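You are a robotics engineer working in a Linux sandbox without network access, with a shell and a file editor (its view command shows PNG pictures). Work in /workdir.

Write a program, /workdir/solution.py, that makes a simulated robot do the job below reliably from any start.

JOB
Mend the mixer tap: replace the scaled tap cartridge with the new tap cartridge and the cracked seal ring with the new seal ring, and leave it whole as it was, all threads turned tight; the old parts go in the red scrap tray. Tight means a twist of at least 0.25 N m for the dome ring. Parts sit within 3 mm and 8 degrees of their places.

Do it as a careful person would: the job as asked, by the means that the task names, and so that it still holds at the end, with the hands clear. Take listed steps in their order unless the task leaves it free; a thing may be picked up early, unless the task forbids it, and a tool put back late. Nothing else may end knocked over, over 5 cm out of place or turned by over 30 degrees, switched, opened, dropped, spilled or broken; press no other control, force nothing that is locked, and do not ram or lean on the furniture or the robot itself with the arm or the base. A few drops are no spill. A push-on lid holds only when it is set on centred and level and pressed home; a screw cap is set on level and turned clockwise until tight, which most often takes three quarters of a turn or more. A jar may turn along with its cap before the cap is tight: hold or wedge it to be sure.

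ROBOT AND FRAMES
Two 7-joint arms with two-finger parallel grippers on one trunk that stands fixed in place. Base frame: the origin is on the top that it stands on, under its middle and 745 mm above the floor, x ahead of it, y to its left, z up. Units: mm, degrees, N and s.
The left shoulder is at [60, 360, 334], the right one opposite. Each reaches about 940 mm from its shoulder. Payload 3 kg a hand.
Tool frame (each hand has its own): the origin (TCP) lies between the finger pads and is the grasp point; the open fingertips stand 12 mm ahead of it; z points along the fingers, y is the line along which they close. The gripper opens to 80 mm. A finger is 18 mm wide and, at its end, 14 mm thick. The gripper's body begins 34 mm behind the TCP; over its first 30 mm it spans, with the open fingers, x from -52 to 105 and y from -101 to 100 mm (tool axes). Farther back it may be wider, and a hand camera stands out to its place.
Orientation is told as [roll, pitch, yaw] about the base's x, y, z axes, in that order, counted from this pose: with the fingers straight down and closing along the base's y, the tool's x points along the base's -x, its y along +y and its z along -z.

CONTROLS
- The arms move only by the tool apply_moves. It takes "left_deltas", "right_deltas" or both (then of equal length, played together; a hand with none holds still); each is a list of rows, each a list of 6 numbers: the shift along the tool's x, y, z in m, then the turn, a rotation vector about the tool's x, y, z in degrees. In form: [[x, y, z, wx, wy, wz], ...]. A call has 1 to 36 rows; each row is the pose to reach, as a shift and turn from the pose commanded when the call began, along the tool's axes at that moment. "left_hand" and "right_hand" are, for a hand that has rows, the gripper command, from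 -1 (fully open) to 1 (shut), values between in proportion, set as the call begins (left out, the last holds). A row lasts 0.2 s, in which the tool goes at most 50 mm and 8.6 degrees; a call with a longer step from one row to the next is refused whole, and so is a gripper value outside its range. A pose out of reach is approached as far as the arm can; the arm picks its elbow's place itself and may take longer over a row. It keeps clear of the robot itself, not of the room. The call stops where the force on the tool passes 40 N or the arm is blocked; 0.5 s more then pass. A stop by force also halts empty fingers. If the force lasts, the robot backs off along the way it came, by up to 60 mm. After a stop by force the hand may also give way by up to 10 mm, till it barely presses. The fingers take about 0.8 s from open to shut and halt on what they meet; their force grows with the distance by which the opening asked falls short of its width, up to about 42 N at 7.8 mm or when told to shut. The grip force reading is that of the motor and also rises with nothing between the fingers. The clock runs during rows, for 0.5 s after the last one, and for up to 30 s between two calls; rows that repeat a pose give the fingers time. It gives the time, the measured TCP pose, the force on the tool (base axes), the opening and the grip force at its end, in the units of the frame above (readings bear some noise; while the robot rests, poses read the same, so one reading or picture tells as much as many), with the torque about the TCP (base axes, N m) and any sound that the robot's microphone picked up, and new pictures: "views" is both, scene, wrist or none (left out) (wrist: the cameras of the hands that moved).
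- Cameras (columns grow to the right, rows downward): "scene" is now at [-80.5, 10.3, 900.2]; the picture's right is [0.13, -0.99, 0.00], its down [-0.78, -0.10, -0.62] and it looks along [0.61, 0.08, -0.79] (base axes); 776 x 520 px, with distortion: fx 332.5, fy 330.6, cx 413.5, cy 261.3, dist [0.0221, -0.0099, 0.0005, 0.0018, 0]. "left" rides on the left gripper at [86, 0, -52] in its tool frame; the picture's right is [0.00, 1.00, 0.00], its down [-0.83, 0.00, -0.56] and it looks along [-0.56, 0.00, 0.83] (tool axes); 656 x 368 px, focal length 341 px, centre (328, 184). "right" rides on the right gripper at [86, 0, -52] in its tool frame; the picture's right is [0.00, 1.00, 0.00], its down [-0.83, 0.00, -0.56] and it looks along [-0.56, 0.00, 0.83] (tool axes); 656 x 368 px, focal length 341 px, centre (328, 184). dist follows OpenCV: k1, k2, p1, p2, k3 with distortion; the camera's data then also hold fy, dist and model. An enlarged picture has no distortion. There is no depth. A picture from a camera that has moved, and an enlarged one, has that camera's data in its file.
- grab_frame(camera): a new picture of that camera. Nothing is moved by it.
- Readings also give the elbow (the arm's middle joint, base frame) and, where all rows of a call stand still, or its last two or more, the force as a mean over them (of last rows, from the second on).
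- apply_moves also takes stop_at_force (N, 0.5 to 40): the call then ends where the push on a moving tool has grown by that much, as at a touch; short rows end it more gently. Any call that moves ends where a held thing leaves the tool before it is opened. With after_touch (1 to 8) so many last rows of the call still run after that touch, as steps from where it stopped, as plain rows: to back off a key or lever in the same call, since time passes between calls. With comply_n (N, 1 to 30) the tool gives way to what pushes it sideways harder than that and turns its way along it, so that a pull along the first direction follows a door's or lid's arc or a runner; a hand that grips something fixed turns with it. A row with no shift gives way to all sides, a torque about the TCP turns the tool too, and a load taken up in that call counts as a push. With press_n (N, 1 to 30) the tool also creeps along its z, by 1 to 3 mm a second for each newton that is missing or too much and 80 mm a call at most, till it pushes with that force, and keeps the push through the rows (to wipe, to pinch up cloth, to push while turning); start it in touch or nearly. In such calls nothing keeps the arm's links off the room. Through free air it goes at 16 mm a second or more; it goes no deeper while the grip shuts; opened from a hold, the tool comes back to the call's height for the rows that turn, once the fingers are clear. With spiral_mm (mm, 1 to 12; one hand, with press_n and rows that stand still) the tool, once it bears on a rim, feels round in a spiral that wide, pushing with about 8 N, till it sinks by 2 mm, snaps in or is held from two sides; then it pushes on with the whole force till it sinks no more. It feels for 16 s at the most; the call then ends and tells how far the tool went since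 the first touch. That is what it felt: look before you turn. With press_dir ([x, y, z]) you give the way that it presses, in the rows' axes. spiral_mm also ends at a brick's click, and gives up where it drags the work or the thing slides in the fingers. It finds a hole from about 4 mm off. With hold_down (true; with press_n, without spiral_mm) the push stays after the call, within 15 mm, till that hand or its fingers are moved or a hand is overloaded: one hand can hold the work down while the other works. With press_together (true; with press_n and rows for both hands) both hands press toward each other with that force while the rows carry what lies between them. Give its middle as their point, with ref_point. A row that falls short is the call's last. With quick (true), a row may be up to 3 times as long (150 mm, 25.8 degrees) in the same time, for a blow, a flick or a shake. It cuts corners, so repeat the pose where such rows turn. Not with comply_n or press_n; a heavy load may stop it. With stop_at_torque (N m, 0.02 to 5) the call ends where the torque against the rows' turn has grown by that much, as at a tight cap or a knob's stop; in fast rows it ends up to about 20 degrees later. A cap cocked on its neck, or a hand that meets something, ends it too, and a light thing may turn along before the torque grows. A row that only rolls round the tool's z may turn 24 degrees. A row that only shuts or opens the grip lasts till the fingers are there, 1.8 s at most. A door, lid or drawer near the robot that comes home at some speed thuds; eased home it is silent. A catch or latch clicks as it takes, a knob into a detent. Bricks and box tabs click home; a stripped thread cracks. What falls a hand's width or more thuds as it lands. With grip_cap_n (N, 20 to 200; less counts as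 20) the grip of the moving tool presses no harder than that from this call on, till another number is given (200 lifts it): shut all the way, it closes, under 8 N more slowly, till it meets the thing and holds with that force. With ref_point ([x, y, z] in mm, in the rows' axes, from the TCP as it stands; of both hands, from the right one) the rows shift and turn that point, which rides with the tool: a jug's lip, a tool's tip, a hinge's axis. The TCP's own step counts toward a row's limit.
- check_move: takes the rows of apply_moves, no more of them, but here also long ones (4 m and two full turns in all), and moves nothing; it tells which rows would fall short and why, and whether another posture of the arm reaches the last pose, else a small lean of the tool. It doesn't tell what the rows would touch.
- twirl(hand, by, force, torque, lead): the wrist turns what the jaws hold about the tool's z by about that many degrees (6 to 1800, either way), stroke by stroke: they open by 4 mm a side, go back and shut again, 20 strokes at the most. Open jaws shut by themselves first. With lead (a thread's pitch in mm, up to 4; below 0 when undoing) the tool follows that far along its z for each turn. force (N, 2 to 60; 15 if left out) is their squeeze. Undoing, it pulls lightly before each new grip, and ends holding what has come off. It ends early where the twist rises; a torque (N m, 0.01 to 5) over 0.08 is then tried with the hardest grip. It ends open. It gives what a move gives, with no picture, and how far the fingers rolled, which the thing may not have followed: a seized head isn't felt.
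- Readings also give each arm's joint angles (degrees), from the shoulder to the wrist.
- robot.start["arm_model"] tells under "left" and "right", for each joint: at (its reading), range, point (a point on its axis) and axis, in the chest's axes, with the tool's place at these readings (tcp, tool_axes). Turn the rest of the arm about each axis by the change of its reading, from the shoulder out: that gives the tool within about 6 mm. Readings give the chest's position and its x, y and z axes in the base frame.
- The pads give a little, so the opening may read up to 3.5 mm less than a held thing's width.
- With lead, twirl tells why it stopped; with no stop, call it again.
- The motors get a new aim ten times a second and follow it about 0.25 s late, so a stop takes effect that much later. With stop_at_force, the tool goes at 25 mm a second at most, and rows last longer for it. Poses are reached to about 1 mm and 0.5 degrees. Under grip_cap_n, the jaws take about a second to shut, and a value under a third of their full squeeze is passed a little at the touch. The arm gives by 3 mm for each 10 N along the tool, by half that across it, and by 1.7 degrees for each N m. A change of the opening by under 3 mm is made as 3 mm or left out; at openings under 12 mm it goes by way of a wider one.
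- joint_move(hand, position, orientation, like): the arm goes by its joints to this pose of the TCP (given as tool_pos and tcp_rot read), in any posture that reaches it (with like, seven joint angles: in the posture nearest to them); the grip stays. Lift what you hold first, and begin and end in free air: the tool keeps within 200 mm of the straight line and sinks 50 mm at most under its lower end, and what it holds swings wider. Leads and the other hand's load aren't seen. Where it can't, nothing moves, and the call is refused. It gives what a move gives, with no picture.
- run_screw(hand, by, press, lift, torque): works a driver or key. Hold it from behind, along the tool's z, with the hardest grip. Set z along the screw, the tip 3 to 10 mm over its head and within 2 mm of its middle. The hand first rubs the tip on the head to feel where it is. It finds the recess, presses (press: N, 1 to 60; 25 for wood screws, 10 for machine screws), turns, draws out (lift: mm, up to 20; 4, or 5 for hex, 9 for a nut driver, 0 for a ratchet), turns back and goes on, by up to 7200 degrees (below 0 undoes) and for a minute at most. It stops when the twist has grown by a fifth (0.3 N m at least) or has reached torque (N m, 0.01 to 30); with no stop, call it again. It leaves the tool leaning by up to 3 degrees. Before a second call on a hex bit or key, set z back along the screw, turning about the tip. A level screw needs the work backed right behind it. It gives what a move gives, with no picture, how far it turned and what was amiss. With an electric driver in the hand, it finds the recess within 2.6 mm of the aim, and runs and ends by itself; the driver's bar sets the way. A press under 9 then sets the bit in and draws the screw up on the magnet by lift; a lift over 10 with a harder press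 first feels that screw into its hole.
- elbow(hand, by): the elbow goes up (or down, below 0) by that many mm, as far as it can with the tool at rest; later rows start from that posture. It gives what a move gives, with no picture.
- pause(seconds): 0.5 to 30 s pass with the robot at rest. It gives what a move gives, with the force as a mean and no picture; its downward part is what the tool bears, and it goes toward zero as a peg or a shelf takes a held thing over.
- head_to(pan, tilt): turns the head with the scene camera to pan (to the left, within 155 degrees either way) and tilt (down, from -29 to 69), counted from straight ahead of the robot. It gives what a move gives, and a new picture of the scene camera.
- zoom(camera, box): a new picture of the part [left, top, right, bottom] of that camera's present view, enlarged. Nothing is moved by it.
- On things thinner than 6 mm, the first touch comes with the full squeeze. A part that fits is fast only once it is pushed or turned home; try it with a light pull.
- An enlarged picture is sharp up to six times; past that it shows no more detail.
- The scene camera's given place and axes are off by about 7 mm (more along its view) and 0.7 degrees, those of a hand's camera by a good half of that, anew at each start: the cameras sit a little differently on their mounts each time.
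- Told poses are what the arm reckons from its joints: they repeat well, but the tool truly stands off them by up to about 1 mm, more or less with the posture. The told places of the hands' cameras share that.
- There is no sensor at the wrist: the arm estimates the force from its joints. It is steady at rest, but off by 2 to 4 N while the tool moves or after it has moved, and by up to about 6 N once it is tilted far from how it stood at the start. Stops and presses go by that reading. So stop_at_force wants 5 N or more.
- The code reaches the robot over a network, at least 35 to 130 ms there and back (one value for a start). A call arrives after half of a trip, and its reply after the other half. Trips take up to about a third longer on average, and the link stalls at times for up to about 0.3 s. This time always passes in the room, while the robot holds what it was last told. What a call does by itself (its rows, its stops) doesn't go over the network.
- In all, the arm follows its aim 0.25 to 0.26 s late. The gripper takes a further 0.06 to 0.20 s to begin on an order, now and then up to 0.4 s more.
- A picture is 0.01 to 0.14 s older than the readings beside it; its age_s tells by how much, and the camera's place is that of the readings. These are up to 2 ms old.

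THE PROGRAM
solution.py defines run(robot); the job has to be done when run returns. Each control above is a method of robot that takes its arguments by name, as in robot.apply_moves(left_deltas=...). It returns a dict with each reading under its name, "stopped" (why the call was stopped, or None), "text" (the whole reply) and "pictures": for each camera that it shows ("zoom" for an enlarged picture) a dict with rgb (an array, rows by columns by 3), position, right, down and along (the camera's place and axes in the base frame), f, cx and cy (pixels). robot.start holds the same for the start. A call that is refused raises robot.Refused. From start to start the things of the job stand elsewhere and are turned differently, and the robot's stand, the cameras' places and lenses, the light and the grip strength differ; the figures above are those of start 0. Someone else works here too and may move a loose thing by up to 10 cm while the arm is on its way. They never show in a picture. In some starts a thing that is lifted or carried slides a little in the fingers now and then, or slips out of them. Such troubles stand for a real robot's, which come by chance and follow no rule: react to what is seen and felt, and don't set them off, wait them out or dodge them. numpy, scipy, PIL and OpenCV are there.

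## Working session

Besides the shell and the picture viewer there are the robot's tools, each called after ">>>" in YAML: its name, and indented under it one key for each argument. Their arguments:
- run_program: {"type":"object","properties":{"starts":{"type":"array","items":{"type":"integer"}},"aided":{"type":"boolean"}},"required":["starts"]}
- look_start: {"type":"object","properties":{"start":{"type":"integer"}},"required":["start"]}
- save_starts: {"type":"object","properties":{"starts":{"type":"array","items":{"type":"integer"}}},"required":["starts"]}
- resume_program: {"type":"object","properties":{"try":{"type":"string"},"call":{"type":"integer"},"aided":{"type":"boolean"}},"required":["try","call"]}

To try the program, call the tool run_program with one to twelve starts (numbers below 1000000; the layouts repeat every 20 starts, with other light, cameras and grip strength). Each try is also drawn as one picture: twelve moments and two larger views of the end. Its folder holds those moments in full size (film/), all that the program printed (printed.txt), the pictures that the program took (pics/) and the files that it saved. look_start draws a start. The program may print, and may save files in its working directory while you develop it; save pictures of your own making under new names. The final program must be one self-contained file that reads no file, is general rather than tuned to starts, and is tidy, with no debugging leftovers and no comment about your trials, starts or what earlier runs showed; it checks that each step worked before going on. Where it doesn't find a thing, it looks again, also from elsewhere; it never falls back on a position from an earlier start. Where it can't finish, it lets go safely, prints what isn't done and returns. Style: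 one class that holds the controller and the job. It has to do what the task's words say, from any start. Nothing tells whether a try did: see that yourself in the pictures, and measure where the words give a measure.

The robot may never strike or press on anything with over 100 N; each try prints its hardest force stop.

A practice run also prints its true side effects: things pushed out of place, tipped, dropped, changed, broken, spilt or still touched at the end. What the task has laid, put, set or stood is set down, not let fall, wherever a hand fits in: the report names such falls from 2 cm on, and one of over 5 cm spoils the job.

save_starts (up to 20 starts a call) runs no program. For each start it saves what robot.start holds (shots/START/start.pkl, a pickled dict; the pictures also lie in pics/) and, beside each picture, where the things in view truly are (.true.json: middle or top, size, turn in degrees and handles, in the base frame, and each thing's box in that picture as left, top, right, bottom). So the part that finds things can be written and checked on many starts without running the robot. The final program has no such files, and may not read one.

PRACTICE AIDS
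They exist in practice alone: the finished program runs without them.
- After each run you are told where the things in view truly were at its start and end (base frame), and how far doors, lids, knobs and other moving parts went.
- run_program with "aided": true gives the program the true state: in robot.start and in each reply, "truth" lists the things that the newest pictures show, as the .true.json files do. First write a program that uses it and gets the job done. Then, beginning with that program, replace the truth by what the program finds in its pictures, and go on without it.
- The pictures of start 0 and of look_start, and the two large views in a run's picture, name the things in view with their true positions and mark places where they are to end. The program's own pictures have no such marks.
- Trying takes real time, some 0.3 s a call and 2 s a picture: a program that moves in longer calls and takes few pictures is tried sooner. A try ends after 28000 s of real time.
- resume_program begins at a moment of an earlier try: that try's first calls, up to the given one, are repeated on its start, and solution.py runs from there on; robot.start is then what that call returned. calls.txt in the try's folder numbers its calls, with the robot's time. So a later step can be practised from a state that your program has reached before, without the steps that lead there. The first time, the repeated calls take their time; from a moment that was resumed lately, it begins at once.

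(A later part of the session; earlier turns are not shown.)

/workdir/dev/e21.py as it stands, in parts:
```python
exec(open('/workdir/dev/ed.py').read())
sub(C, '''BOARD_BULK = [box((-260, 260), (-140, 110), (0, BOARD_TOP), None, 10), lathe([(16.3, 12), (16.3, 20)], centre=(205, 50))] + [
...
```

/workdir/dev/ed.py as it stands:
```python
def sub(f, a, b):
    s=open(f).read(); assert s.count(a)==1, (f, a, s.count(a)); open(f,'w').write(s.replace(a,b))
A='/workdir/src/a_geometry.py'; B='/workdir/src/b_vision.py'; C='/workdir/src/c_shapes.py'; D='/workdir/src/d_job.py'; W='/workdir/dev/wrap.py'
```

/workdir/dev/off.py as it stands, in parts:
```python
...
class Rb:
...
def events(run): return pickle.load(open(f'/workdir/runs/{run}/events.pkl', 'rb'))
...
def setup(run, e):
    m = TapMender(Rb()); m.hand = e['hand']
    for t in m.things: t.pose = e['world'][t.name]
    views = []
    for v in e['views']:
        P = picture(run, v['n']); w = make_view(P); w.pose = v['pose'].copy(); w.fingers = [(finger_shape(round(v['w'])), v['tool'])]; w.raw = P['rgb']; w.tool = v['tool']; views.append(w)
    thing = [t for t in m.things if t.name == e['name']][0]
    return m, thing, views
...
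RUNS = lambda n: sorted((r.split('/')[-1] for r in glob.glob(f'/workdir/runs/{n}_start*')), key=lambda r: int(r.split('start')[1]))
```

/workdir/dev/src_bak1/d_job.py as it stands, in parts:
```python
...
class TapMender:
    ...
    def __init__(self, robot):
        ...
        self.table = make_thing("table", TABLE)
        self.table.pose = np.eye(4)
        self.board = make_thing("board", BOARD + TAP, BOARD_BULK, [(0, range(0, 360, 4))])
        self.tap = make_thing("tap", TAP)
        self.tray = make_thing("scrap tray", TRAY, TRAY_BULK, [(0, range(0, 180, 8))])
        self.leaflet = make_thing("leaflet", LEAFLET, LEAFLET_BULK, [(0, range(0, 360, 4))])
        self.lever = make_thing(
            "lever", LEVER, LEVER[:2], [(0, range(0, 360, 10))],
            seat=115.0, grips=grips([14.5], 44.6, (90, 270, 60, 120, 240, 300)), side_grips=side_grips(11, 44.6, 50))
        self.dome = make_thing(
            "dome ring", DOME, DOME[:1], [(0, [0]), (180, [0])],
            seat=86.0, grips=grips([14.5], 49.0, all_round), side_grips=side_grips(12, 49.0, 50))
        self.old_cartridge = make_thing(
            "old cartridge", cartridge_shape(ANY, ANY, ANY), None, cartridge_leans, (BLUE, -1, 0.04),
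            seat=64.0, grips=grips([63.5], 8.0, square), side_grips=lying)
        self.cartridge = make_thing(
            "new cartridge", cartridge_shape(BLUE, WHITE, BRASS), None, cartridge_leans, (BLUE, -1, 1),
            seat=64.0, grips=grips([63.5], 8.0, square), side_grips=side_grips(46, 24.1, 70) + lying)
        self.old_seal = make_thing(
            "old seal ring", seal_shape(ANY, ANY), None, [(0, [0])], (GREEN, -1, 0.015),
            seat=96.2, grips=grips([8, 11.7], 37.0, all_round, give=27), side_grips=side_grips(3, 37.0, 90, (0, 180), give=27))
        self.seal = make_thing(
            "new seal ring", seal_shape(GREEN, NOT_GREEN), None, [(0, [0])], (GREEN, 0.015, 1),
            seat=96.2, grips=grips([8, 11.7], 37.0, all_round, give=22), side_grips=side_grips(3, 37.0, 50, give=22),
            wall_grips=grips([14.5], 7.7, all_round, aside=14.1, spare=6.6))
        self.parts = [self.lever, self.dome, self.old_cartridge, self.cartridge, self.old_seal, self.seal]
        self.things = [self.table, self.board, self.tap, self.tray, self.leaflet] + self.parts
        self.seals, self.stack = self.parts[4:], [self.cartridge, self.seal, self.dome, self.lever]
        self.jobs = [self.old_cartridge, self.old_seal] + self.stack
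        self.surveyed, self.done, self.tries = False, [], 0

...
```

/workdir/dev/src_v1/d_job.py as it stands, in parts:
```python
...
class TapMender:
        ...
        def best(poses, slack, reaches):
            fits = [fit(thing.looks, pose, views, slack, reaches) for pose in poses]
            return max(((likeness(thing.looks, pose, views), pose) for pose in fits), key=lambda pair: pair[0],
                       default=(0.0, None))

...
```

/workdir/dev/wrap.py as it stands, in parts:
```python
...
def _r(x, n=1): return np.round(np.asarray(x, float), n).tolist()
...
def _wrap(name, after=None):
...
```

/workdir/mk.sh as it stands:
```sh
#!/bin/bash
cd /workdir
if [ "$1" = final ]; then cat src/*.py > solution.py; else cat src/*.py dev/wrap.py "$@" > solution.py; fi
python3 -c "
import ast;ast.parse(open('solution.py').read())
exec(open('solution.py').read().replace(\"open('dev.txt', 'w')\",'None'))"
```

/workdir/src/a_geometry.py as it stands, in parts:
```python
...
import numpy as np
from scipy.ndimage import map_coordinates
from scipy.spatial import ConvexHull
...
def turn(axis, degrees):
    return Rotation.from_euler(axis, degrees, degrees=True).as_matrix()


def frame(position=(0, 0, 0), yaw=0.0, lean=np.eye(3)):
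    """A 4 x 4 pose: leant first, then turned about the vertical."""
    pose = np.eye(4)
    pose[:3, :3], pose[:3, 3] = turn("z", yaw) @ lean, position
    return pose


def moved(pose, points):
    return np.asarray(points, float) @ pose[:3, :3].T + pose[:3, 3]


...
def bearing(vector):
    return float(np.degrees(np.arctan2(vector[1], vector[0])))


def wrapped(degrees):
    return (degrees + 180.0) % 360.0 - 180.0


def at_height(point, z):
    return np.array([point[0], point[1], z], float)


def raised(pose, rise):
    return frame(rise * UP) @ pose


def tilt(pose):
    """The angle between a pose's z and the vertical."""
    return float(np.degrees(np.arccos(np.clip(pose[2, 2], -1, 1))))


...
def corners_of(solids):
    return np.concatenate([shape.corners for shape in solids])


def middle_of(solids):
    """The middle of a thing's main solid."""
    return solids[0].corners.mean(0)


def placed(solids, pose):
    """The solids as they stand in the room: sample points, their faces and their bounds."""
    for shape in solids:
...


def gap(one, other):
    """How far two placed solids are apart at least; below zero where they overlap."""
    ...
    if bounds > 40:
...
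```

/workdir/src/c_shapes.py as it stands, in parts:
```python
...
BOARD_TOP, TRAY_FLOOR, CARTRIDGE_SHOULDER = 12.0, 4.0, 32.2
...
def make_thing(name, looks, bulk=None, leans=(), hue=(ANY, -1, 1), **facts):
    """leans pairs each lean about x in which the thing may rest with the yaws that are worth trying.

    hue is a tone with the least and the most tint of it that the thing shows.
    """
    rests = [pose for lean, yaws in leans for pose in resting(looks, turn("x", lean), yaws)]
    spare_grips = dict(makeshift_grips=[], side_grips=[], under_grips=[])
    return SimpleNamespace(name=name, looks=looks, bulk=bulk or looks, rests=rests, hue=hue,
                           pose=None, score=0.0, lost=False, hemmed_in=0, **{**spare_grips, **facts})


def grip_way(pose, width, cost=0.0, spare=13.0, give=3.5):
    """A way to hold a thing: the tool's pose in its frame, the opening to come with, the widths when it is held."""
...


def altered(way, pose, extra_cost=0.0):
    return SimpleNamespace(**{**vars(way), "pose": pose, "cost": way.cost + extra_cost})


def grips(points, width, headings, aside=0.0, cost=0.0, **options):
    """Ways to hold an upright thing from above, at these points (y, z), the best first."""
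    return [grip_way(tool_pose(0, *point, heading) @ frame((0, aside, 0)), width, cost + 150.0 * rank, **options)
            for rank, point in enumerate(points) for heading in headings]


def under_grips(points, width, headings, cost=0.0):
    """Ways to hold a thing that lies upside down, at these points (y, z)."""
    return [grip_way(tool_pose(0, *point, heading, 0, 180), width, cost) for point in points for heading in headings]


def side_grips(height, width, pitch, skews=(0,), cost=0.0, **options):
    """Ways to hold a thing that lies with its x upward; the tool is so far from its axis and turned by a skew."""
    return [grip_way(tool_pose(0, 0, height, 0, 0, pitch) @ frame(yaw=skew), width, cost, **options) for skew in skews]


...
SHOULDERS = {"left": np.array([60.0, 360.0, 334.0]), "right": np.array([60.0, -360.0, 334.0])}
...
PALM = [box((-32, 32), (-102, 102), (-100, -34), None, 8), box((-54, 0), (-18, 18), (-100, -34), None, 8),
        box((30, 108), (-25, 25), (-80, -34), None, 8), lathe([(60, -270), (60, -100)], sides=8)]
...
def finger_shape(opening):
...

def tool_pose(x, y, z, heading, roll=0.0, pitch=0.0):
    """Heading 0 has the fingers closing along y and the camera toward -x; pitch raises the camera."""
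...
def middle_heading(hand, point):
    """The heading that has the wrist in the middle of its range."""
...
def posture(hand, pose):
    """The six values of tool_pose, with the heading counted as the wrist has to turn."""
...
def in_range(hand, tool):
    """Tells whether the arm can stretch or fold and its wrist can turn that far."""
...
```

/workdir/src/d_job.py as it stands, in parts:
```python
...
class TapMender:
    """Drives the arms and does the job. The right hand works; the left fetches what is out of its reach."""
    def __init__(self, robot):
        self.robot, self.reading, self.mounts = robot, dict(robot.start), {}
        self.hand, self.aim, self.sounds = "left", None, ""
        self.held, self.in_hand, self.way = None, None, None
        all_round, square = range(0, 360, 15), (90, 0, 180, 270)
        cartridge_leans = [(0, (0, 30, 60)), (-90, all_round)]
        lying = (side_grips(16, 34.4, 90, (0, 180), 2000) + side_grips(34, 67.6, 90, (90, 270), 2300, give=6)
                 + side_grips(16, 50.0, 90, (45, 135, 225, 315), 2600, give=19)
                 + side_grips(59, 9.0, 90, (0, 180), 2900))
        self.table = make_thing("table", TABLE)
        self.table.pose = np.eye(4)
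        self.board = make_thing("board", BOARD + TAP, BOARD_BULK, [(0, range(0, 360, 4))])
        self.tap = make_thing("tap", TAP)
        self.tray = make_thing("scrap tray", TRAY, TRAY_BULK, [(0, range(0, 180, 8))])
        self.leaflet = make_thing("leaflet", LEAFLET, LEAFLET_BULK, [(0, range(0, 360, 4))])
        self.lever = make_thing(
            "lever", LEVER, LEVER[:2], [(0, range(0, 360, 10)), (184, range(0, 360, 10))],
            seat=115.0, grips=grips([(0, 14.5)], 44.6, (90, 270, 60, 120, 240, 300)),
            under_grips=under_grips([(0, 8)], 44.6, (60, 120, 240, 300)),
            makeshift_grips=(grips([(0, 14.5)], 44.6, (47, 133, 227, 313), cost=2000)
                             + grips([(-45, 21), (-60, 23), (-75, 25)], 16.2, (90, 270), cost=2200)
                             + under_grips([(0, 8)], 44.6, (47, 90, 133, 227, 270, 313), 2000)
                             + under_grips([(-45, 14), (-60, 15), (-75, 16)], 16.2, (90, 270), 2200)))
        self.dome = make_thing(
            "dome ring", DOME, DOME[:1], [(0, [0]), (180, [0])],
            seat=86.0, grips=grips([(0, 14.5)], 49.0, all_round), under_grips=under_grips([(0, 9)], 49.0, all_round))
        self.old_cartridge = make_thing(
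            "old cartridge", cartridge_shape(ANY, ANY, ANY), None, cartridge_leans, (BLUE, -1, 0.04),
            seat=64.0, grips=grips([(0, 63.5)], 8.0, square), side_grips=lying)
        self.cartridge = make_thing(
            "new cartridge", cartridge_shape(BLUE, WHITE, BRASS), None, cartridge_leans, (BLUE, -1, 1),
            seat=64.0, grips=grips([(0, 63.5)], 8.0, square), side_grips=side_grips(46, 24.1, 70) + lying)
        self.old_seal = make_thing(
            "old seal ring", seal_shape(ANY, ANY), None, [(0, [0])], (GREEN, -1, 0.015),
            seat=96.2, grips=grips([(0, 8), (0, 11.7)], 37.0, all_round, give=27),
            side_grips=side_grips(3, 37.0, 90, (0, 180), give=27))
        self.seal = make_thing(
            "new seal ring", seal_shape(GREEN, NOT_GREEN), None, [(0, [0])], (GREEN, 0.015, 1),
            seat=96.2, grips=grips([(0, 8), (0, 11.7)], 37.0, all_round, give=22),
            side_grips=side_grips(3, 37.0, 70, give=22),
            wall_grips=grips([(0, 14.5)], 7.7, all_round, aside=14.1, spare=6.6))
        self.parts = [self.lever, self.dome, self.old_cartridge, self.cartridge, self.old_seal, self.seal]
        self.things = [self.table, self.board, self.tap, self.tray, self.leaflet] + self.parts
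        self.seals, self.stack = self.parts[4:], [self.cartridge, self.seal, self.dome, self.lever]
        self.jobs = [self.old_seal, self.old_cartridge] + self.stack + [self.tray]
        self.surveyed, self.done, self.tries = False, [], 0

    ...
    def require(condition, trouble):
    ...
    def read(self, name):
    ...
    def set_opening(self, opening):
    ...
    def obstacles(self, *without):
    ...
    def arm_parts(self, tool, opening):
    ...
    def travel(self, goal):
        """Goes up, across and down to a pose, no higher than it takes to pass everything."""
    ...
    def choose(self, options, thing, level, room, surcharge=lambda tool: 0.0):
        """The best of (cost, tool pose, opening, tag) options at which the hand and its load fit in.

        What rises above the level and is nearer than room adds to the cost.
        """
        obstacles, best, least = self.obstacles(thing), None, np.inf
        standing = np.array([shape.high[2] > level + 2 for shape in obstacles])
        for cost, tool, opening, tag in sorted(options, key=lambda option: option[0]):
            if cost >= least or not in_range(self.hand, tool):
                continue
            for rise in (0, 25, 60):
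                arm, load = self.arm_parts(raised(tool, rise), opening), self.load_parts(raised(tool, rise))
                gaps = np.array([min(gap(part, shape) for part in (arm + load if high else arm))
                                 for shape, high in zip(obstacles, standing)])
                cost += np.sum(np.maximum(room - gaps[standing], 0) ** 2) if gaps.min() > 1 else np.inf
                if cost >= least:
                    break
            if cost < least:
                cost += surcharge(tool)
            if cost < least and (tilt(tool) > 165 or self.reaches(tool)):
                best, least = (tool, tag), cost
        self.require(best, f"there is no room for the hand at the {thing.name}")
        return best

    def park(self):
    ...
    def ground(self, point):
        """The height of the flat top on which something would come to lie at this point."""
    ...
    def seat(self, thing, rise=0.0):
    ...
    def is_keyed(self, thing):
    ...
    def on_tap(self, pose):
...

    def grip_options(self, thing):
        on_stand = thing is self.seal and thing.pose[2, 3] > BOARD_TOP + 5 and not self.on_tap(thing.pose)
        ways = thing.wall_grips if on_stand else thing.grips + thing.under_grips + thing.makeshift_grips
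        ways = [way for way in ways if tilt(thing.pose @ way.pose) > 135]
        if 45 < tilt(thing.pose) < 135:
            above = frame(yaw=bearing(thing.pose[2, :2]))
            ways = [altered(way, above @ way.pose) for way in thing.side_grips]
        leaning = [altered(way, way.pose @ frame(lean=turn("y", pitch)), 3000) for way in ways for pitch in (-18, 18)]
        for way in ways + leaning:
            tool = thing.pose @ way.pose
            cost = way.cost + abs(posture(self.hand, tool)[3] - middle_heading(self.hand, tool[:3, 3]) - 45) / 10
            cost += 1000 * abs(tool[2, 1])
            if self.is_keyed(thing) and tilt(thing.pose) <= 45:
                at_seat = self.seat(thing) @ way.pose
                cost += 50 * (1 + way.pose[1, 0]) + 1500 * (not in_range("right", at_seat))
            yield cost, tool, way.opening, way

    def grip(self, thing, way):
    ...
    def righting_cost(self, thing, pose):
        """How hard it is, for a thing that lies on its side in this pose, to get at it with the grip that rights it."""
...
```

View /workdir/v.png

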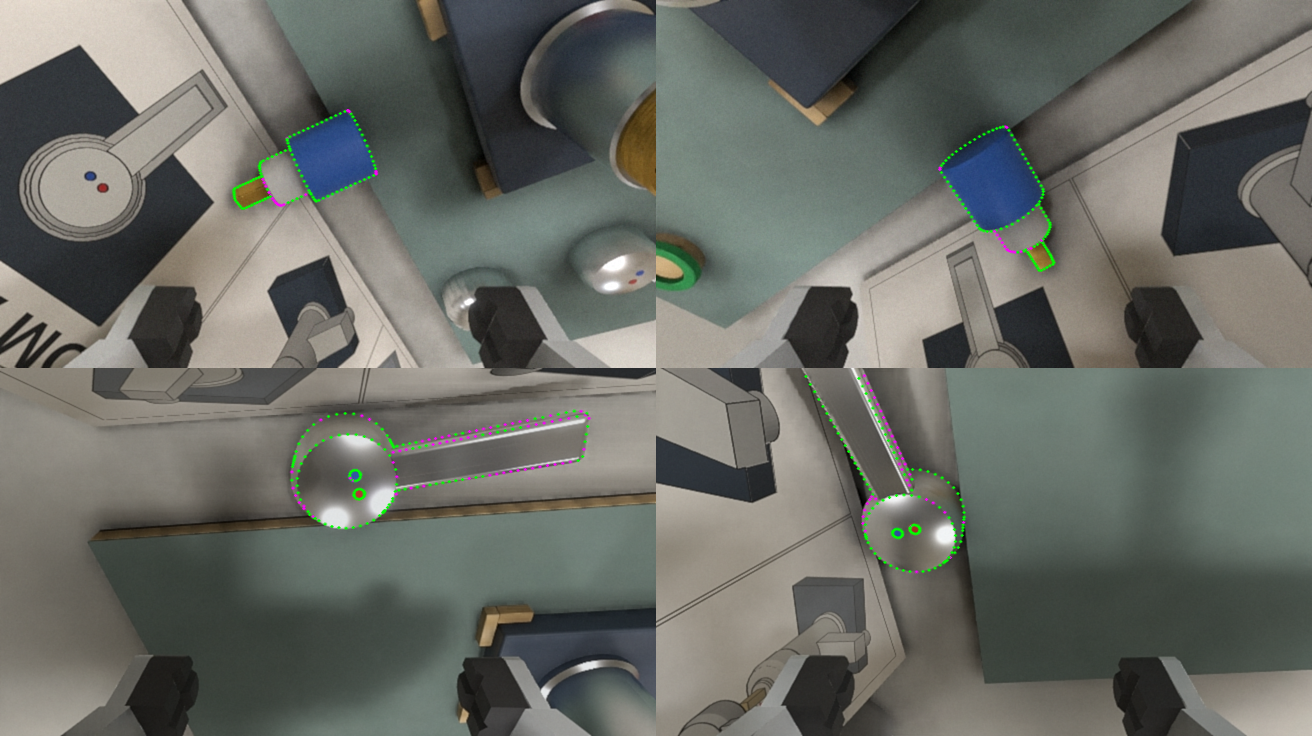

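```bash
cd /workdir; cat dev/lib.py | head -40; cat > dev/e22.py <<'EOF'
exec(open('/workdir/dev/ed.py').read())
sub(A, "from scipy.ndimage import map_coordinates", "from scipy.ndimage import map_coordinates, maximum_filter")
sub(C, '''    spare_grips = dict(makeshift_grips=[], side_grips=[], under_grips=[])
    return SimpleNamespace(name=name, looks=looks, bulk=bulk or looks, rests=rests, hue=hue,
                           pose=None, score=0.0, lost=False, hemmed_in=0, **{**spare_grips, **facts})
''', '''    return SimpleNamespace(name=name, looks=looks, bulk=bulk or looks, rests=rests, hue=hue, pose=None, score=0.0,
                           lost=False, hemmed_in=0, **{"righting_grip": None, "under_grips": [], **facts})
''')
sub(C, '''def altered(way, pose, extra_cost=0.0):
    return SimpleNamespace(**{**vars(way), "pose": pose, "cost": way.cost + extra_cost})


def grips(points, width, headings, aside=0.0, cost=0.0, **options):
    """Ways to hold an upright thing from above, at these points (y, z), the best first."""
    return [grip_way(tool_pose(0, *point, heading) @ frame((0, aside, 0)), width, cost + 150.0 * rank, **options)
            for rank, point in enumerate(points) for heading in headings]


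def under_grips(points, width, headings, cost=0.0):
    """Ways to hold a thing that lies upside down, at these points (y, z)."""
    return [grip_way(tool_pose(0, *point, heading, 0, 180), width, cost) for point in points for heading in headings]


def side_grips(height, width, pitch, skews=(0,), cost=0.0, **options):
    """Ways to hold a thing that lies with its x upward; the tool is so far from its axis and turned by a skew."""
    return [grip_way(tool_pose(0, 0, height, 0, 0, pitch) @ frame(yaw=skew), width, cost, **options) for skew in skews]
''', '''def grips(heights, width, headings, aside=0.0, pitch=0.0, **options):
    """Ways to hold a thing at these heights on its axis, the best first: from its top, or pitched away from there."""
    return [grip_way(tool_pose(0, 0, height, heading, 0, pitch) @ frame((0, aside, 0)), width, 150.0 * rank, **options)
            for rank, height in enumerate(heights) for heading in headings]


def from_above(way, pose):
    """A grip from the side, turned about the axis of a thing that lies in this pose till it comes from above."""
    return SimpleNamespace(**{**vars(way), "pose": frame(yaw=bearing(pose[2, :2])) @ way.pose})


def flanks(solids, axes, xs, zs):
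    """How far solids reach along y and along -y of some axes, on a grid of x and z."""
    found = np.full((2, len(xs), len(zs)), -99.0)
    for shape in solids:
        nx, ny, nz, offset = (shape.planes @ axes).T
        reach = -(xs[:, None, None] * nx + zs[:, None] * nz + offset) / np.maximum(np.abs(ny), 1e-6)
        ends = np.array([reach[..., ny >= 0].min(-1), reach[..., ny < 0].min(-1)])
        found = np.where(ends.sum(0) > 0, np.maximum(found, ends), found)
    return found


def pinches(solids, pose):
    """Makeshift ways to hold a thing as it lies: wherever the middles of the pads would be the first to meet it."""
    corners, middle = moved(pose, corners_of(solids)), moved(pose, middle_of(solids))
    for heading, roll, pitch in product(range(0, 360, 10), (0, -12, 12), (0, -18, 18, -36, 36)):
        tool = tool_pose(*middle, heading, roll, pitch)
        axes, (x, _, z) = np.linalg.inv(pose) @ tool, moved(np.linalg.inv(tool), corners).T
        xs, zs = np.arange(x.min(), x.max(), 2), z.min() + np.arange(-4, 32, 2)
        sides = flanks(solids, axes, xs, zs)
        core = maximum_filter(sides, (1, 7, 7))
        slope = (np.maximum.accumulate(maximum_filter(sides, (1, 11, 13)), axis=2) - core).max(0)
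        widths = core.sum(0)
        for i, j in 2 * np.argwhere(((slope < 1.5) & (widths > 5) & (widths < 69))[::2, ::2]):
            shift = frame((xs[i], (core[0, i, j] - core[1, i, j]) / 2, zs[j]))
            cost = 200 * slope[i, j] + 8 * np.linalg.norm(shift[:3, 3]) + 12 * abs(roll) + 6 * abs(pitch)
            if (tool @ shift)[2, 3] > corners[:, 2].min() + 11:
                yield grip_way(axes @ shift, widths[i, j], cost, spare=10.0, give=0.6 * widths[i, j])
''')
sub(D, '''        lying = (side_grips(16, 34.4, 90, (0, 180), 2000) + side_grips(34, 67.6, 90, (90, 270), 2300, give=6)
                 + side_grips(16, 50.0, 90, (45, 135, 225, 315), 2600, give=19)
                 + side_grips(59, 9.0, 90, (0, 180), 2900))
''', '')
sub(D, '''            seat=115.0, grips=grips([(0, 14.5)], 44.6, (90, 270, 60, 120, 240, 300)),
            under_grips=under_grips([(0, 8)], 44.6, (60, 120, 240, 300)),
            makeshift_grips=(grips([(0, 14.5)], 44.6, (47, 133, 227, 313), cost=2000)
                             + grips([(-45, 21), (-60, 23), (-75, 25)], 16.2, (90, 270), cost=2200)
                             + under_grips([(0, 8)], 44.6, (47, 90, 133, 227, 270, 313), 2000)
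                             + under_grips([(-45, 14), (-60, 15), (-75, 16)], 16.2, (90, 270), 2200)))
''', '''            seat=115.0, grips=grips([14.5], 44.6, (90, 270, 60, 120, 240, 300)),
            under_grips=grips([8], 44.6, (60, 120, 240, 300), pitch=180))
''')
sub(D, '''grips=grips([(0, 14.5)], 49.0, all_round), under_grips=under_grips([(0, 9)], 49.0, all_round))''', '''grips=grips([14.5], 49.0, all_round), under_grips=grips([9], 49.0, all_round, pitch=180))''')
sub(D, '''grips=grips([(0, 63.5)], 8.0, square), side_grips=lying)''', '''grips=grips([63.5], 8.0, square))''')
sub(D, '''grips=grips([(0, 63.5)], 8.0, square), side_grips=side_grips(46, 24.1, 70) + lying)''', '''grips=grips([63.5], 8.0, square), righting_grip=grips([46], 24.1, [0], pitch=70)[0])''')
sub(D, '''grips=grips([(0, 8), (0, 11.7)], 37.0, all_round, give=27),
            side_grips=side_grips(3, 37.0, 90, (0, 180), give=27))''', '''grips=grips([8, 11.7], 37.0, all_round, give=27))''')
sub(D, '''grips=grips([(0, 8), (0, 11.7)], 37.0, all_round, give=22),
            side_grips=side_grips(3, 37.0, 70, give=22),
            wall_grips=grips([(0, 14.5)], 7.7, all_round, aside=14.1, spare=6.6))''', '''grips=grips([8, 11.7], 37.0, all_round, give=22),
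            righting_grip=grips([3], 37.0, [0], pitch=70, give=22)[0],
            wall_grips=grips([14.5], 7.7, all_round, aside=14.1, spare=6.6))''')
sub(D, '''        """The best of (cost, tool pose, opening, tag) options at which the hand and its load fit in.
''', '''        """The best of (cost, tool pose, opening, tag) options at which the hand and its load fit in, or None.
''')
sub(D, '''        self.require(best, f"there is no room for the hand at the {thing.name}")
        return best
''', '''        return best
''')
sub(D, '''    def grip_options(self, thing):
        on_stand = thing is self.seal and thing.pose[2, 3] > BOARD_TOP + 5 and not self.on_tap(thing.pose)
        ways = thing.wall_grips if on_stand else thing.grips + thing.under_grips + thing.makeshift_grips
        ways = [way for way in ways if tilt(thing.pose @ way.pose) > 135]
        if 45 < tilt(thing.pose) < 135:
            above = frame(yaw=bearing(thing.pose[2, :2]))
            ways = [altered(way, above @ way.pose) for way in thing.side_grips]
        leaning = [altered(way, way.pose @ frame(lean=turn("y", pitch)), 3000) for way in ways for pitch in (-18, 18)]
        for way in ways + leaning:
            tool = thing.pose @ way.pose
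            cost = way.cost + abs(posture(self.hand, tool)[3] - middle_heading(self.hand, tool[:3, 3]) - 45) / 10
            cost += 1000 * abs(tool[2, 1])
            if self.is_keyed(thing) and tilt(thing.pose) <= 45:
                at_seat = self.seat(thing) @ way.pose
                cost += 50 * (1 + way.pose[1, 0]) + 1500 * (not in_range("right", at_seat))
            yield cost, tool, way.opening, way
''', '''    def grip_options(self, thing, heading):
        """The proper grips on a thing as it lies; with a heading, those near to it are best."""
        on_stand = thing is self.seal and thing.pose[2, 3] > BOARD_TOP + 5 and not self.on_tap(thing.pose)
        ways = thing.wall_grips if on_stand else thing.grips + thing.under_grips
        if thing.righting_grip and 45 < tilt(thing.pose) < 135:
            ways = [from_above(thing.righting_grip, thing.pose)]
        for way in ways:
            tool = thing.pose @ way.pose
            turned, usual = posture(self.hand, tool)[3], middle_heading(self.hand, tool[:3, 3]) + 45
            cost = abs(turned - usual) / 10 if heading is None else abs(turned - heading)
            if self.is_keyed(thing) and tilt(thing.pose) <= 45:
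                at_seat = self.seat(thing) @ way.pose
                cost += 50 * (1 + way.pose[1, 0]) + 1500 * (not in_range("right", at_seat))
            if tilt(tool) > 115 + 20 * (way in thing.grips + thing.under_grips):
                yield way.cost + cost + 1000 * abs(tool[2, 1]), tool, way.opening, way
''')
EOF
echo
```

```text
import glob, sys
from data import *
def src(*names):
    return ''.join(open(f).read() for f in sorted(glob.glob('/workdir/src/*.py')) if f.split('/')[-1][0] in names[0])
def draw(view, things, rgb=None, k=2, crop=None):
    im = cv2.resize(np.clip(view.rgb*115, 0, 255).astype(np.uint8) if rgb is None else rgb, None, fx=k, fy=k, interpolation=cv2.INTER_CUBIC)
    allp = []
    for solids, pose in things:
        pts, n, t = outline(solids, pose, view)
        if not len(pts): continue
        px = project(view, moved(pose, pts)); off, cl = edge_offsets(view, px, n, t, 2); allp.append(px)
        for p, o, c in zip(px, off, cl):
            q = ((p + .5)*k - .5); cv2.circle(im, (int(q[0]*16), int(q[1]*16)), 14, (0, 255, 0) if abs(o) < 1 and c > .5 else (255, 0, 255), -1, cv2.LINE_AA, 4)
    if crop and not allp: return im[:2*crop, :2*crop].copy()
    if crop and allp:
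        c = (np.concatenate(allp).mean(0)*k).astype(int); im = cv2.copyMakeBorder(im, crop, crop, crop, crop, 0)[c[1]:c[1]+2*crop, c[0]:c[0]+2*crop]
    return np.ascontiguousarray(im)
def undist(P):
    P=dict(P); K=np.array([[P['f'],0,P['cx']-.5],[0,P['fy'],P['cy']-.5],[0,0,1]]); N=K.copy(); N[1,1]=P['f']
    P['rgb']=cv2.undistort(P['rgb'],K,np.array(P['dist'],float),None,N); return P
```

```bash
cd /workdir; python3 - <<'EOF'
s=open('dev/e22.py').read()
s=s.replace('''        if thing.righting_grip and 45 < tilt(thing.pose) < 135:
            ways = [from_above''','''        ways = [way for way in ways if tilt(thing.pose @ way.pose) > 135]
        if thing.righting_grip and 45 < tilt(thing.pose) < 135:
            ways = [from_above''')
s=s.replace('''            if tilt(tool) > 115 + 20 * (way in thing.grips + thing.under_grips):
                yield way.cost''','''            yield way.cost''')
s=s.replace('(widths > 5)','(widths > 7)')
s+='''
sub(D, """        corners = moved(thing.pose, corners_of(thing.looks))
        options = list(self.grip_options(thing))
        if heading is not None:
            options = [(way.cost + abs(posture(self.hand, tool)[3] - heading), tool, opening, way)
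                       for _, tool, opening, way in options]
        thing.hemmed_in += 1
        tool, way = self.choose(options, thing, corners[:, 2].min(), 15)
        thing.hemmed_in = 0
        self.set_opening(way.opening)
        self.travel(raised(tool, corners[:, 2].max() + 30 - tool[2, 3]))
""", """        heights = moved(thing.pose, corners_of(thing.looks))[:, 2]
        best = self.choose(self.grip_options(thing, heading), thing, heights.min(), 15)
        if not best and heading is None:
            options = [(way.cost, thing.pose @ way.pose, way.opening, way) for way in pinches(thing.bulk, thing.pose)]
            best = self.choose(options, thing, heights.min(), 15)
        thing.hemmed_in = 0 if best else thing.hemmed_in + 1
        self.require(best, f"there is no room for the hand at the {thing.name}")
        tool, way = best
        self.set_opening(way.opening)
        self.travel(raised(tool, heights.max() + 30 - tool[2, 3]))
""")
sub(D, """        if not (thing.side_grips and 45 < tilt(pose) < 135):
            return 0.0
        way = thing.side_grips[0]
        tool = pose @ frame(yaw=bearing(pose[2, :2])) @ way.pose
""", """        if not (thing.righting_grip and 45 < tilt(pose) < 135):
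            return 0.0
        way = from_above(thing.righting_grip, pose)
        tool = pose @ way.pose
""")
sub(D, """        lean = posture(self.hand, np.linalg.inv(self.in_hand))[4:]
        steep = np.linalg.norm(lean)
        shares = [0] if steep > 80 else [1 - 12 / steep, 1 - 25 / steep, 0] if steep > 45 else [1, 0]
        options = []
        for (rank, share), heading in product(enumerate(shares), headings):
            tool = tool_pose(0, 0, 0, heading, *share * lean)
            lowest = min(moved(tool @ self.in_hand, thing.looks[0].corners)[:, 2].min(), -13.5)
            foot = at_height(moved(tool @ self.in_hand, middle_of(thing.looks)), lowest)
            for cost, point in places:
                wanted = bearing(point - SHOULDERS[self.hand]) if share * steep > 30 else self.heading()
                options.append((cost + 3000 * rank + abs(wrapped(heading - wanted)) / 5, frame(point - foot) @ tool,
                                self.way.opening, None))
        tool, _ = self.choose(options, thing, max(point[2] for _, point in places), room,
                              lambda tool: 0.0 if into else self.righting_cost(thing, tool @ self.in_hand))
        place = tool @ self.in_hand
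""", """        options, present = [], self.heading()
        for (rank, lean), heading in product(enumerate(self.setting_leans()), headings):
            tool = tool_pose(0, 0, 0, heading, *lean)
            lowest = min(moved(tool @ self.in_hand, corners_of(thing.bulk))[:, 2].min(), -13.5)
            foot = at_height(moved(tool @ self.in_hand, middle_of(thing.looks)), lowest)
            for cost, point in places:
                wanted = bearing(point - SHOULDERS[self.hand]) if lean[1] > 30 else present
                options.append((cost + 3000 * rank + abs(wrapped(heading - wanted)) / 5, frame(point - foot) @ tool,
                                self.way.opening, None))
        best = self.choose(options, thing, max(point[2] for _, point in places), room,
                           lambda tool: 0.0 if into else self.righting_cost(thing, tool @ self.in_hand))
        self.require(best, f"there is no room to set the {thing.name} down")
        tool, place = best[0], best[0] @ self.in_hand
""")
sub(D, """    def put_down(self, places, room, headings, into=None):
        \\"\\"\\"Sets the held thing down at the best of these (cost, point) places, upright if the grip allows.\\"\\"\\"
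""", """    def setting_leans(self):
        \\"\\"\\"The tool's leans for setting its load down, the best first: upright or nearly so, else as it lay.\\"\\"\\"
        upright, plumb = posture(self.hand, np.linalg.inv(self.in_hand))[4:], np.zeros(2)
        steep = np.linalg.norm(upright)
        if steep > 80:
            return [posture(self.hand, self.aim)[4:], plumb]
        return [upright * (1 - 12 / steep), upright * (1 - 25 / steep), plumb] if steep > 45 else [upright, plumb]

    def put_down(self, places, room, headings, into=None):
        \\"\\"\\"Sets the held thing down at the best of these (cost, point) places.\\"\\"\\"
""")
sub(W, "_wrap('choose', lambda s, o, *a: _r(posture(s.hand, o[0])))", "_wrap('choose', lambda s, o, *a: o and (_r(posture(s.hand, o[0])), o[1] and (round(o[1].cost), round(o[1].opening))))")
'''
open('dev/e22.py','w').write(s)
EOF
python3 dev/e22.py && ./mk.sh && grep -n 'side_grips\|makeshift_grips\|altered' src/*.py
cat > dev/t15.py <<'EOF'
exec(open('/workdir/dev/off.py').read())
import sys
run,name,k=sys.argv[1],sys.argv[2],int(sys.argv[3])
e=[e for e in events(run) if e['kind']=='spot' and e['name']==name and e['pose'] is not None][k]
m,th,vs=setup(run,e); th.pose=e['pose']; m.aim=vs[-1].tool; m.reaches=lambda t: True
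t0=time.time(); ways=list(pinches(th.bulk,th.pose)); print(len(ways),'pinches',round(time.time()-t0,1),'s')
for hand in ('right','left'):
    m.hand=hand; t0=time.time()
    best=m.choose([(w.cost,th.pose@w.pose,w.opening,w) for w in ways],th,moved(th.pose,corners_of(th.looks))[:,2].min(),15)
    print(hand,round(time.time()-t0,1),'s',best and (np.round(posture(hand,best[0])),round(best[1].cost),round(best[1].opening),'in thing',np.round(best[1].pose[:3,3])))
    if best:
        tool,way=best
        print({t.name:round(float(min(gap(p,s) for r in (0,25,60) for p in m.arm_parts(raised(tool,r),way.opening) for s in placed(t.bulk,t.pose))),1) for t in m.things if t.pose is not None})
EOF
python3 dev/t15.py 060_start56 'new cartridge' -1;  python3 dev/t15.py 060_start49 'lever' -1
```

```text
9455 pinches 0.5 s
right 3.1 s (array([432., 112.,  37., 160.,  -0., -18.]), 182, 56, 'in thing', array([-3.,  5., 15.]))
{'table': 24.4, 'board': 11.2, 'tap': 7.2, 'scrap tray': 34.7, 'leaflet': 12.5, 'lever': 62.9, 'dome ring': 45.6, 'old cartridge': 65.9, 'new cartridge': 4.4, 'old seal ring': 118.8, 'new seal ring': 60.1}
left 2.6 s (array([ 432.,  112.,   37., -200.,   -0.,  -18.]), 182, 56, 'in thing', array([-3.,  5., 15.]))
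{'table': 24.4, 'board': 11.2, 'tap': 7.2, 'scrap tray': 34.7, 'leaflet': 12.5, 'lever': 62.9, 'dome ring': 45.6, 'old cartridge': 65.9, 'new cartridge': 4.4, 'old seal ring': 118.8, 'new seal ring': 60.1}
8124 pinches 0.5 s
right 26.9 s None
left 11.6 s None
```

```bash
cd /workdir; cat > dev/t16.py <<'EOF'
exec(open('/workdir/dev/off.py').read())
import sys
run,name,k=sys.argv[1],sys.argv[2],int(sys.argv[3])
e=[e for e in events(run) if e['kind']=='spot' and e['name']==name and e['pose'] is not None][k]
m,th,vs=setup(run,e); th.pose=e['pose']; m.aim=vs[-1].tool; m.hand='right'
ways=list(pinches(th.bulk,th.pose)); out=[]
obs={t.name:list(placed(t.bulk[:1],t.pose)) for t in (m.table,m.board,m.leaflet)}
for w in ways:
    tool=th.pose@w.pose; parts=list(placed(finger_shape(round(w.opening))+PALM,tool))
    g={n:[gap(p,s[0]) for p in parts] for n,s in obs.items()}
    out.append((min(min(v) for v in g.values()),w,tool,{n:(round(float(min(v)),1),int(np.argmin(v))) for n,v in g.items()}))
out.sort(key=lambda o:-o[0])
for o in out[:14]: print(round(o[0],1),np.round(posture('right',o[2])),in_range('right',o[2]),round(o[1].cost),round(o[1].opening),np.round(o[1].pose[:3,3]),o[3])
EOF
python3 dev/t16.py 060_start49 lever -1; grep 'leaflet' runs/060_start49/dev.txt | head -2; grep -h 'spot.*leaflet' runs/057_start*/dev.txt | cut -c1-130
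```

```text
0.9 [211.  48.  23. 120.   0.   0.] True 216 55 [-8.  4. 23.] {'table': (12.9, 0), 'board': (0.9, 0), 'leaflet': (2.5, 4)}
0.9 [213.  44.  23. 120.   0.   0.] True 378 53 [-12.   5.  23.] {'table': (12.9, 0), 'board': (0.9, 0), 'leaflet': (5.9, 4)}
0.9 [216.  45.  23. 130.   0.   0.] True 432 52 [-14.   4.  23.] {'table': (12.9, 0), 'board': (0.9, 0), 'leaflet': (9.0, 5)}
-2.7 [208.  51.  23. 280.  -0.  36.] False 411 55 [-4.  4. 23.] {'table': (9.3, 0), 'board': (-2.7, 2), 'leaflet': (-0.4, 4)}
-3.0 [210.  47.  22. 110.   0. -18.] True 346 54 [-7.  5. 21.] {'table': (9.0, 0), 'board': (-3.0, 0), 'leaflet': (2.2, 4)}
-3.1 [211.  48.  19. 120.   0.   0.] True 131 55 [-8.  4. 19.] {'table': (8.9, 0), 'board': (-3.1, 0), 'leaflet': (0.5, 4)}
-3.1 [213.  44.  19. 120.   0.   0.] True 294 53 [-12.   5.  19.] {'table': (8.9, 0), 'board': (-3.1, 0), 'leaflet': (3.9, 4)}
-3.1 [216.  45.  19. 130.   0.   0.] True 350 52 [-14.   4.  19.] {'table': (8.9, 0), 'board': (-3.1, 0), 'leaflet': (7.1, 5)}
-3.1 [210.  46.  18. 120. -12. -18.] True 609 55 [-8.  6. 18.] {'table': (-3.1, 2), 'board': (-0.8, 0), 'leaflet': (1.4, 4)}
-3.4 [217.  46.  18. 130.  12. -18.] True 667 53 [-14.   2.  18.] {'table': (-2.7, 0), 'board': (-3.4, 0), 'leaflet': (18.5, 2)}
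-4.1 [213.  45.  21. 120.   0. -18.] True 376 54 [-11.   5.  20.] {'table': (7.9, 0), 'board': (-4.1, 0), 'leaflet': (12.3, 4)}
-4.2 [211.  43.  20. 110.   0. -18.] True 390 54 [-10.   7.  20.] {'table': (7.8, 0), 'board': (-4.2, 0), 'leaflet': (4.6, 4)}
-4.6 [217.  46.  20. 130.  12.  -0.] True 498 51 [-14.   2.  20.] {'table': (1.5, 0), 'board': (-4.6, 0), 'leaflet': (8.6, 5)}
-4.6 [212.  42.  12. 110.   0. -18.] True 415 54 [-12.   8.  11.] {'table': (-1.1, 0), 'board': (-4.6, 0), 'leaflet': (1.3, 4)}
  spot [4.3s] leaflet: p [201.6, 215.6, 3.0] yaw 44.9 tilt 0.0 like [0.81, 0.0, 0.73, 0.59, 0.27]
  spot [3.7s] leaflet: p [268.8, 172.9, 1.6] yaw 44.5 tilt 0.0 | err [-1.2, -3.1, 1.6] true yaw 44.0 tilt 0 like [0.56, 0.0, 0.82,
  spot [3.7s] leaflet: p [265.1, 149.2, 1.9] yaw 55.2 tilt 0.0 | err [2.1, -1.8, 1.9] true yaw 54.0 tilt 0 like [0.56, 0.0, 0.83, 
  spot [5.2s] leaflet: p [249.2, 187.3, 0.6] yaw 43.3 tilt 0.0 | err [1.2, 0.3, 0.6] true yaw 43.0 tilt 0 like [0.53, 0.0, 0.7, 0.
  spot [4.3s] leaflet: p [262.1, 149.9, 2.3] yaw 49.3 tilt 0.0 | err [2.1, -1.1, 2.3] true yaw 49.0 tilt 0 like [0.72, 0.0, 0.82, 
  spot [4.4s] leaflet: p [238.7, 169.0, 2.4] yaw 42.0 tilt 0.0 | err [1.7, -1.0, 2.4] true yaw 42.0 tilt 0 like [0.69, 0.0, 0.77, 
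  spot [3.6s] leaflet: p [275.4, 150.6, 2.5] yaw 43.8 tilt 0.0 | err [2.4, -1.4, 2.5] true yaw 43.0 tilt 0 like [0.81, 0.0, 0.78, 
  spot [5.3s] leaflet: p [234.2, 203.5, 0.7] yaw 39.1 tilt 0.0 | err [2.2, -0.5, 0.7] true yaw 39.0 tilt 0 like [0.59, 0.0, 0.69, 
  spot [3.8s] leaflet: p [241.2, 213.5, 2.3] yaw 54.1 tilt 0.0 | err [1.2, -3.5, 2.3] true yaw 53.0 tilt 0 like [0.73, 0.0, 0.76, 
```

```bash
cd /workdir; cat > dev/e23.py <<'EOF'
exec(open('/workdir/dev/ed.py').read())
sub(C, '''        xs, zs = np.arange(x.min(), x.max(), 2), z.min() + np.arange(-4, 32, 2)
        sides = flanks(solids, axes, xs, zs)
        core = maximum_filter(sides, (1, 7, 7))
        slope = (np.maximum.accumulate(maximum_filter(sides, (1, 11, 13)), axis=2) - core).max(0)
        widths = core.sum(0)
        for i, j in 2 * np.argwhere(((slope < 1.5) & (widths > 7) & (widths < 69))[::2, ::2]):
''', '''        xs, zs = np.arange(x.min() - 4, x.max() + 4, 2), z.min() + np.arange(-4, 32, 2)
        sides = flanks(solids, axes, xs, zs)
        core = maximum_filter(sides, (1, 7, 7))
        slope = (np.maximum.accumulate(maximum_filter(sides, (1, 11, 13)), axis=2) - core).max(0)
        widths = core.sum(0)
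        for i, j in np.argwhere(((slope < 1.9) & (widths > 7) & (widths < 69))[::2]) * [2, 1]:
''')
EOF
python3 dev/e23.py; python3 dev/t15.py 060_start49 'lever' -1
cat > dev/mc.py <<'EOF'
exec(open('/workdir/dev/off.py').read())
import sys
rng=np.random.default_rng(int(sys.argv[1])); N=int(sys.argv[2])
runs=[r for n in ('055','056','060') for r in RUNS(n)]
def fast(m,th,ways):
    obs=m.obstacles(th); c=th.pose[:3,3]
    near=[s for s in obs if max((s.low-c).max(),(c-s.high).max())<150]
    tools=np.array([th.pose@w.pose for w in ways]); ops=np.array([w.opening for w in ways]); ok=np.ones(len(ways),bool)
    palm=corners_of(PALM)
    tips=np.array([(x,s*t,z) for x in(-10,10) for s in(-1,1) for t,z in((0.01,10),(15,10),(27,-10))])
    for s in near:
        idx=np.flatnonzero(ok)
        if not len(idx): break
        loc=np.concatenate([np.broadcast_to(palm,(len(idx),)+palm.shape),tips[None]+np.sign(tips[None,:,1:2])*ops[idx,None,None]/2*np.array([0,1,0])],1).astype(np.float32)
        P=np.einsum('nij,nkj->nki',tools[idx,:3,:3].astype(np.float32),loc)+tools[idx,None,:3,3].astype(np.float32)
        inside=np.ones(P.shape[:2],bool)
        for pl in s.planes: inside&=P@pl[:3].astype(np.float32)+pl[3]<1
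        ok[idx[inside.any(1)]]=False
    return [w for w,o in zip(ways,ok) if o]
res={}
for n in range(N):
    run=runs[rng.integers(len(runs))]
    ev=[e for e in events(run) if e['kind']=='spot' and e['world']['leaflet'] is not None and e['world']['new seal ring'] is not None and e['world']['scrap tray'] is not None]
    m=TapMender(Rb()); m.reaches=lambda t: True
    for t in m.things[:5]: t.pose=ev[0]['world'][t.name]
    name=['lever','dome','cartridge','seal'][n%4]; th=getattr(m,name)
    if name in('lever','dome'): m.old_cartridge.pose=m.seat(m.old_cartridge)
    zone=['gutter','tap'][(n//4)%2]
    for _ in range(3000):
        rest=th.rests[rng.integers(len(th.rests))]
        xy=(rng.uniform(-200,200),rng.uniform(70,190)) if zone=='gutter' else (rng.uniform(-100,100),rng.uniform(-110,80))
        p=moved(m.tap.pose,(*xy,0)); mid=moved(rest,middle_of(th.looks))
        pose=frame(at_height(p,m.ground(p)+0.3),rng.uniform(0,360))@frame(at_height(-mid,0))@rest
        if all(gap(a,b)>0 for a in placed(th.bulk,pose) for b in m.obstacles(th)): break
    th.pose=pose; lv=moved(pose,corners_of(th.looks))[:,2].min(); out='none'; m.aim=np.eye(4)
    ways=None
    for hand in('right','left'):
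        m.hand=hand
        if m.choose(m.grip_options(th,None),th,lv,15): out='proper' if hand=='right' else 'left proper'; break
        if ways is None: ways=fast(m,th,list(pinches(th.bulk,th.pose)))
        if m.choose([(w.cost,th.pose@w.pose,w.opening,w) for w in ways],th,lv,15): out='pinch' if hand=='right' else 'left pinch'; break
    res.setdefault((name,zone),[]).append(out)
    if out=='none':
        rel=np.linalg.inv(m.tap.pose)@pose; lf=np.linalg.inv(m.leaflet.pose)@pose
        print(run,name,np.round(rel[:3,3]),'yaw',round(bearing(rel[:3,0])),'axis',round(bearing(rel[:3,2])),'tilt',round(tilt(pose)),'from foot',round(-96-lf[1,3]),len(ways),flush=True)
for k,v in res.items(): print(k,{o:v.count(o) for o in set(v)})
EOF
(OMP_NUM_THREADS=1 timeout 560 python3 dev/mc.py 1 160 > /tmp/mc1.txt 2>&1 &) ; OMP_NUM_THREADS=1 timeout 540 python3 dev/mc.py 2 160; sleep 5; cat /tmp/mc1.txt
```

```text
21507 pinches 0.9 s
right 28.5 s (array([211.,  48.,  25., 120.,   0.,   0.]), 409, 53, 'in thing', array([-8.,  4., 25.]))
{'table': 14.9, 'board': 2.9, 'tap': 32.0, 'scrap tray': 167.0, 'leaflet': 3.5, 'lever': 2.0, 'dome ring': 54.9, 'old cartridge': 207.4, 'new cartridge': 62.9, 'old seal ring': 259.9, 'new seal ring': 61.6}
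left 26.2 s (array([207.,  48.,  25., -60.,  12.,  36.]), 848, 52, 'in thing', array([-4.,  6., 25.]))
{'table': 3.1, 'board': 3.3, 'tap': 19.8, 'scrap tray': 158.7, 'leaflet': 6.2, 'lever': 2.8, 'dome ring': 46.6, 'old cartridge': 199.0, 'new cartridge': 54.5, 'old seal ring': 251.5, 'new seal ring': 53.2}
060_start58 seal [ 43. -73.  12.] yaw 152 axis 0 tilt 0 from foot 238 0
056_start40 seal [  7. 151.   0.] yaw 133 axis 0 tilt 0 from foot 22 0
056_start45 seal [  49. -102.   12.] yaw -153 axis 0 tilt 0 from foot 255 0
055_start35 seal [-35. -76.  12.] yaw -139 axis 0 tilt 0 from foot 233 0
055_start30 seal [-51. -99.  12.] yaw 125 axis 0 tilt 0 from foot 281 0
060_start53 seal [  29. -105.   12.] yaw -14 axis 0 tilt 0 from foot 263 0
055_start28 seal [95. 18. 12.] yaw 114 axis 0 tilt 0 from foot 132 0
056_start45 seal [173. 171.   0.] yaw 8 axis 0 tilt 0 from foot -22 0
055_start34 seal [-50.   7.  27.] yaw -107 axis 0 tilt 0 from foot 124 4
056_start43 seal [ 61. -87.  12.] yaw 118 axis 0 tilt 0 from foot 260 0
060_start52 seal [ 49. 137.   0.] yaw -28 axis 0 tilt 0 from foot 24 0
060_start57 seal [ 50. -72.  12.] yaw -148 axis 0 tilt 0 from foot 219 0
056_start45 seal [183. 186.   0.] yaw 169 axis 0 tilt 0 from foot -36 0
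060_start55 seal [-173.  157.    0.] yaw -172 axis 0 tilt 0 from foot 21 0
056_start39 seal [ -33. -100.   12.] yaw 80 axis 0 tilt 0 from foot 237 0
056_start44 seal [-34. -74.  12.] yaw -112 axis 0 tilt 0 from foot 217 0
055_start34 seal [-50. 110.  12.] yaw -32 axis 0 tilt 0 from foot 20 2
056_start46 seal [-185.  165.    0.] yaw 155 axis 0 tilt 0 from foot 26 0
('lever', 'gutter') {'pinch': 9, 'proper': 11}
('dome', 'gutter') {'pinch': 3, 'proper': 17}
('cartridge', 'gutter') {'pinch': 16, 'proper': 4}
('seal', 'gutter') {'none': 7, 'proper': 13}
('lever', 'tap') {'pinch': 15, 'proper': 5}
('dome', 'tap') {'pinch': 8, 'proper': 12}
('cartridge', 'tap') {'pinch': 12, 'proper': 8}
('seal', 'tap') {'proper': 9, 'none': 11}
056_start45 seal [-47. 130.   0.] yaw -39 axis 0 tilt 0 from foot 26 0
056_start36 seal [46.  4. 27.] yaw 59 axis 0 tilt 0 from foot 141 1
060_start59 seal [-16. -94.  12.] yaw -71 axis 0 tilt 0 from foot 232 0
056_start47 seal [-89. 136.   0.] yaw 156 axis 0 tilt 0 from foot 23 0
055_start35 seal [-61. -90.  12.] yaw 97 axis 0 tilt 0 from foot 251 0
055_start34 seal [-55. -79.  12.] yaw 80 axis 0 tilt 0 from foot 210 0
055_start28 seal [-106.  172.    0.] yaw -149 axis 0 tilt 0 from foot 28 0
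055_start33 seal [179. 130.   0.] yaw 118 axis 0 tilt 0 from foot 28 0
060_start54 seal [  4. 108.  12.] yaw 179 axis 0 tilt 0 from foot 21 0
055_start29 seal [-13.  76.  12.] yaw 25 axis 0 tilt 0 from foot 78 0
056_start41 seal [12. 75. 12.] yaw -164 axis 0 tilt 0 from foot 99 0
('lever', 'gutter') {'proper': 10, 'pinch': 10}
('dome', 'gutter') {'proper': 16, 'pinch': 4}
('cartridge', 'gutter') {'proper': 5, 'pinch': 15}
('seal', 'gutter') {'proper': 14, 'none': 6}
('lever', 'tap') {'proper': 7, 'pinch': 13}
('dome', 'tap') {'proper': 14, 'pinch': 6}
('cartridge', 'tap') {'proper': 7, 'pinch': 13}
('seal', 'tap') {'proper': 13, 'pinch': 2, 'none': 5}
```

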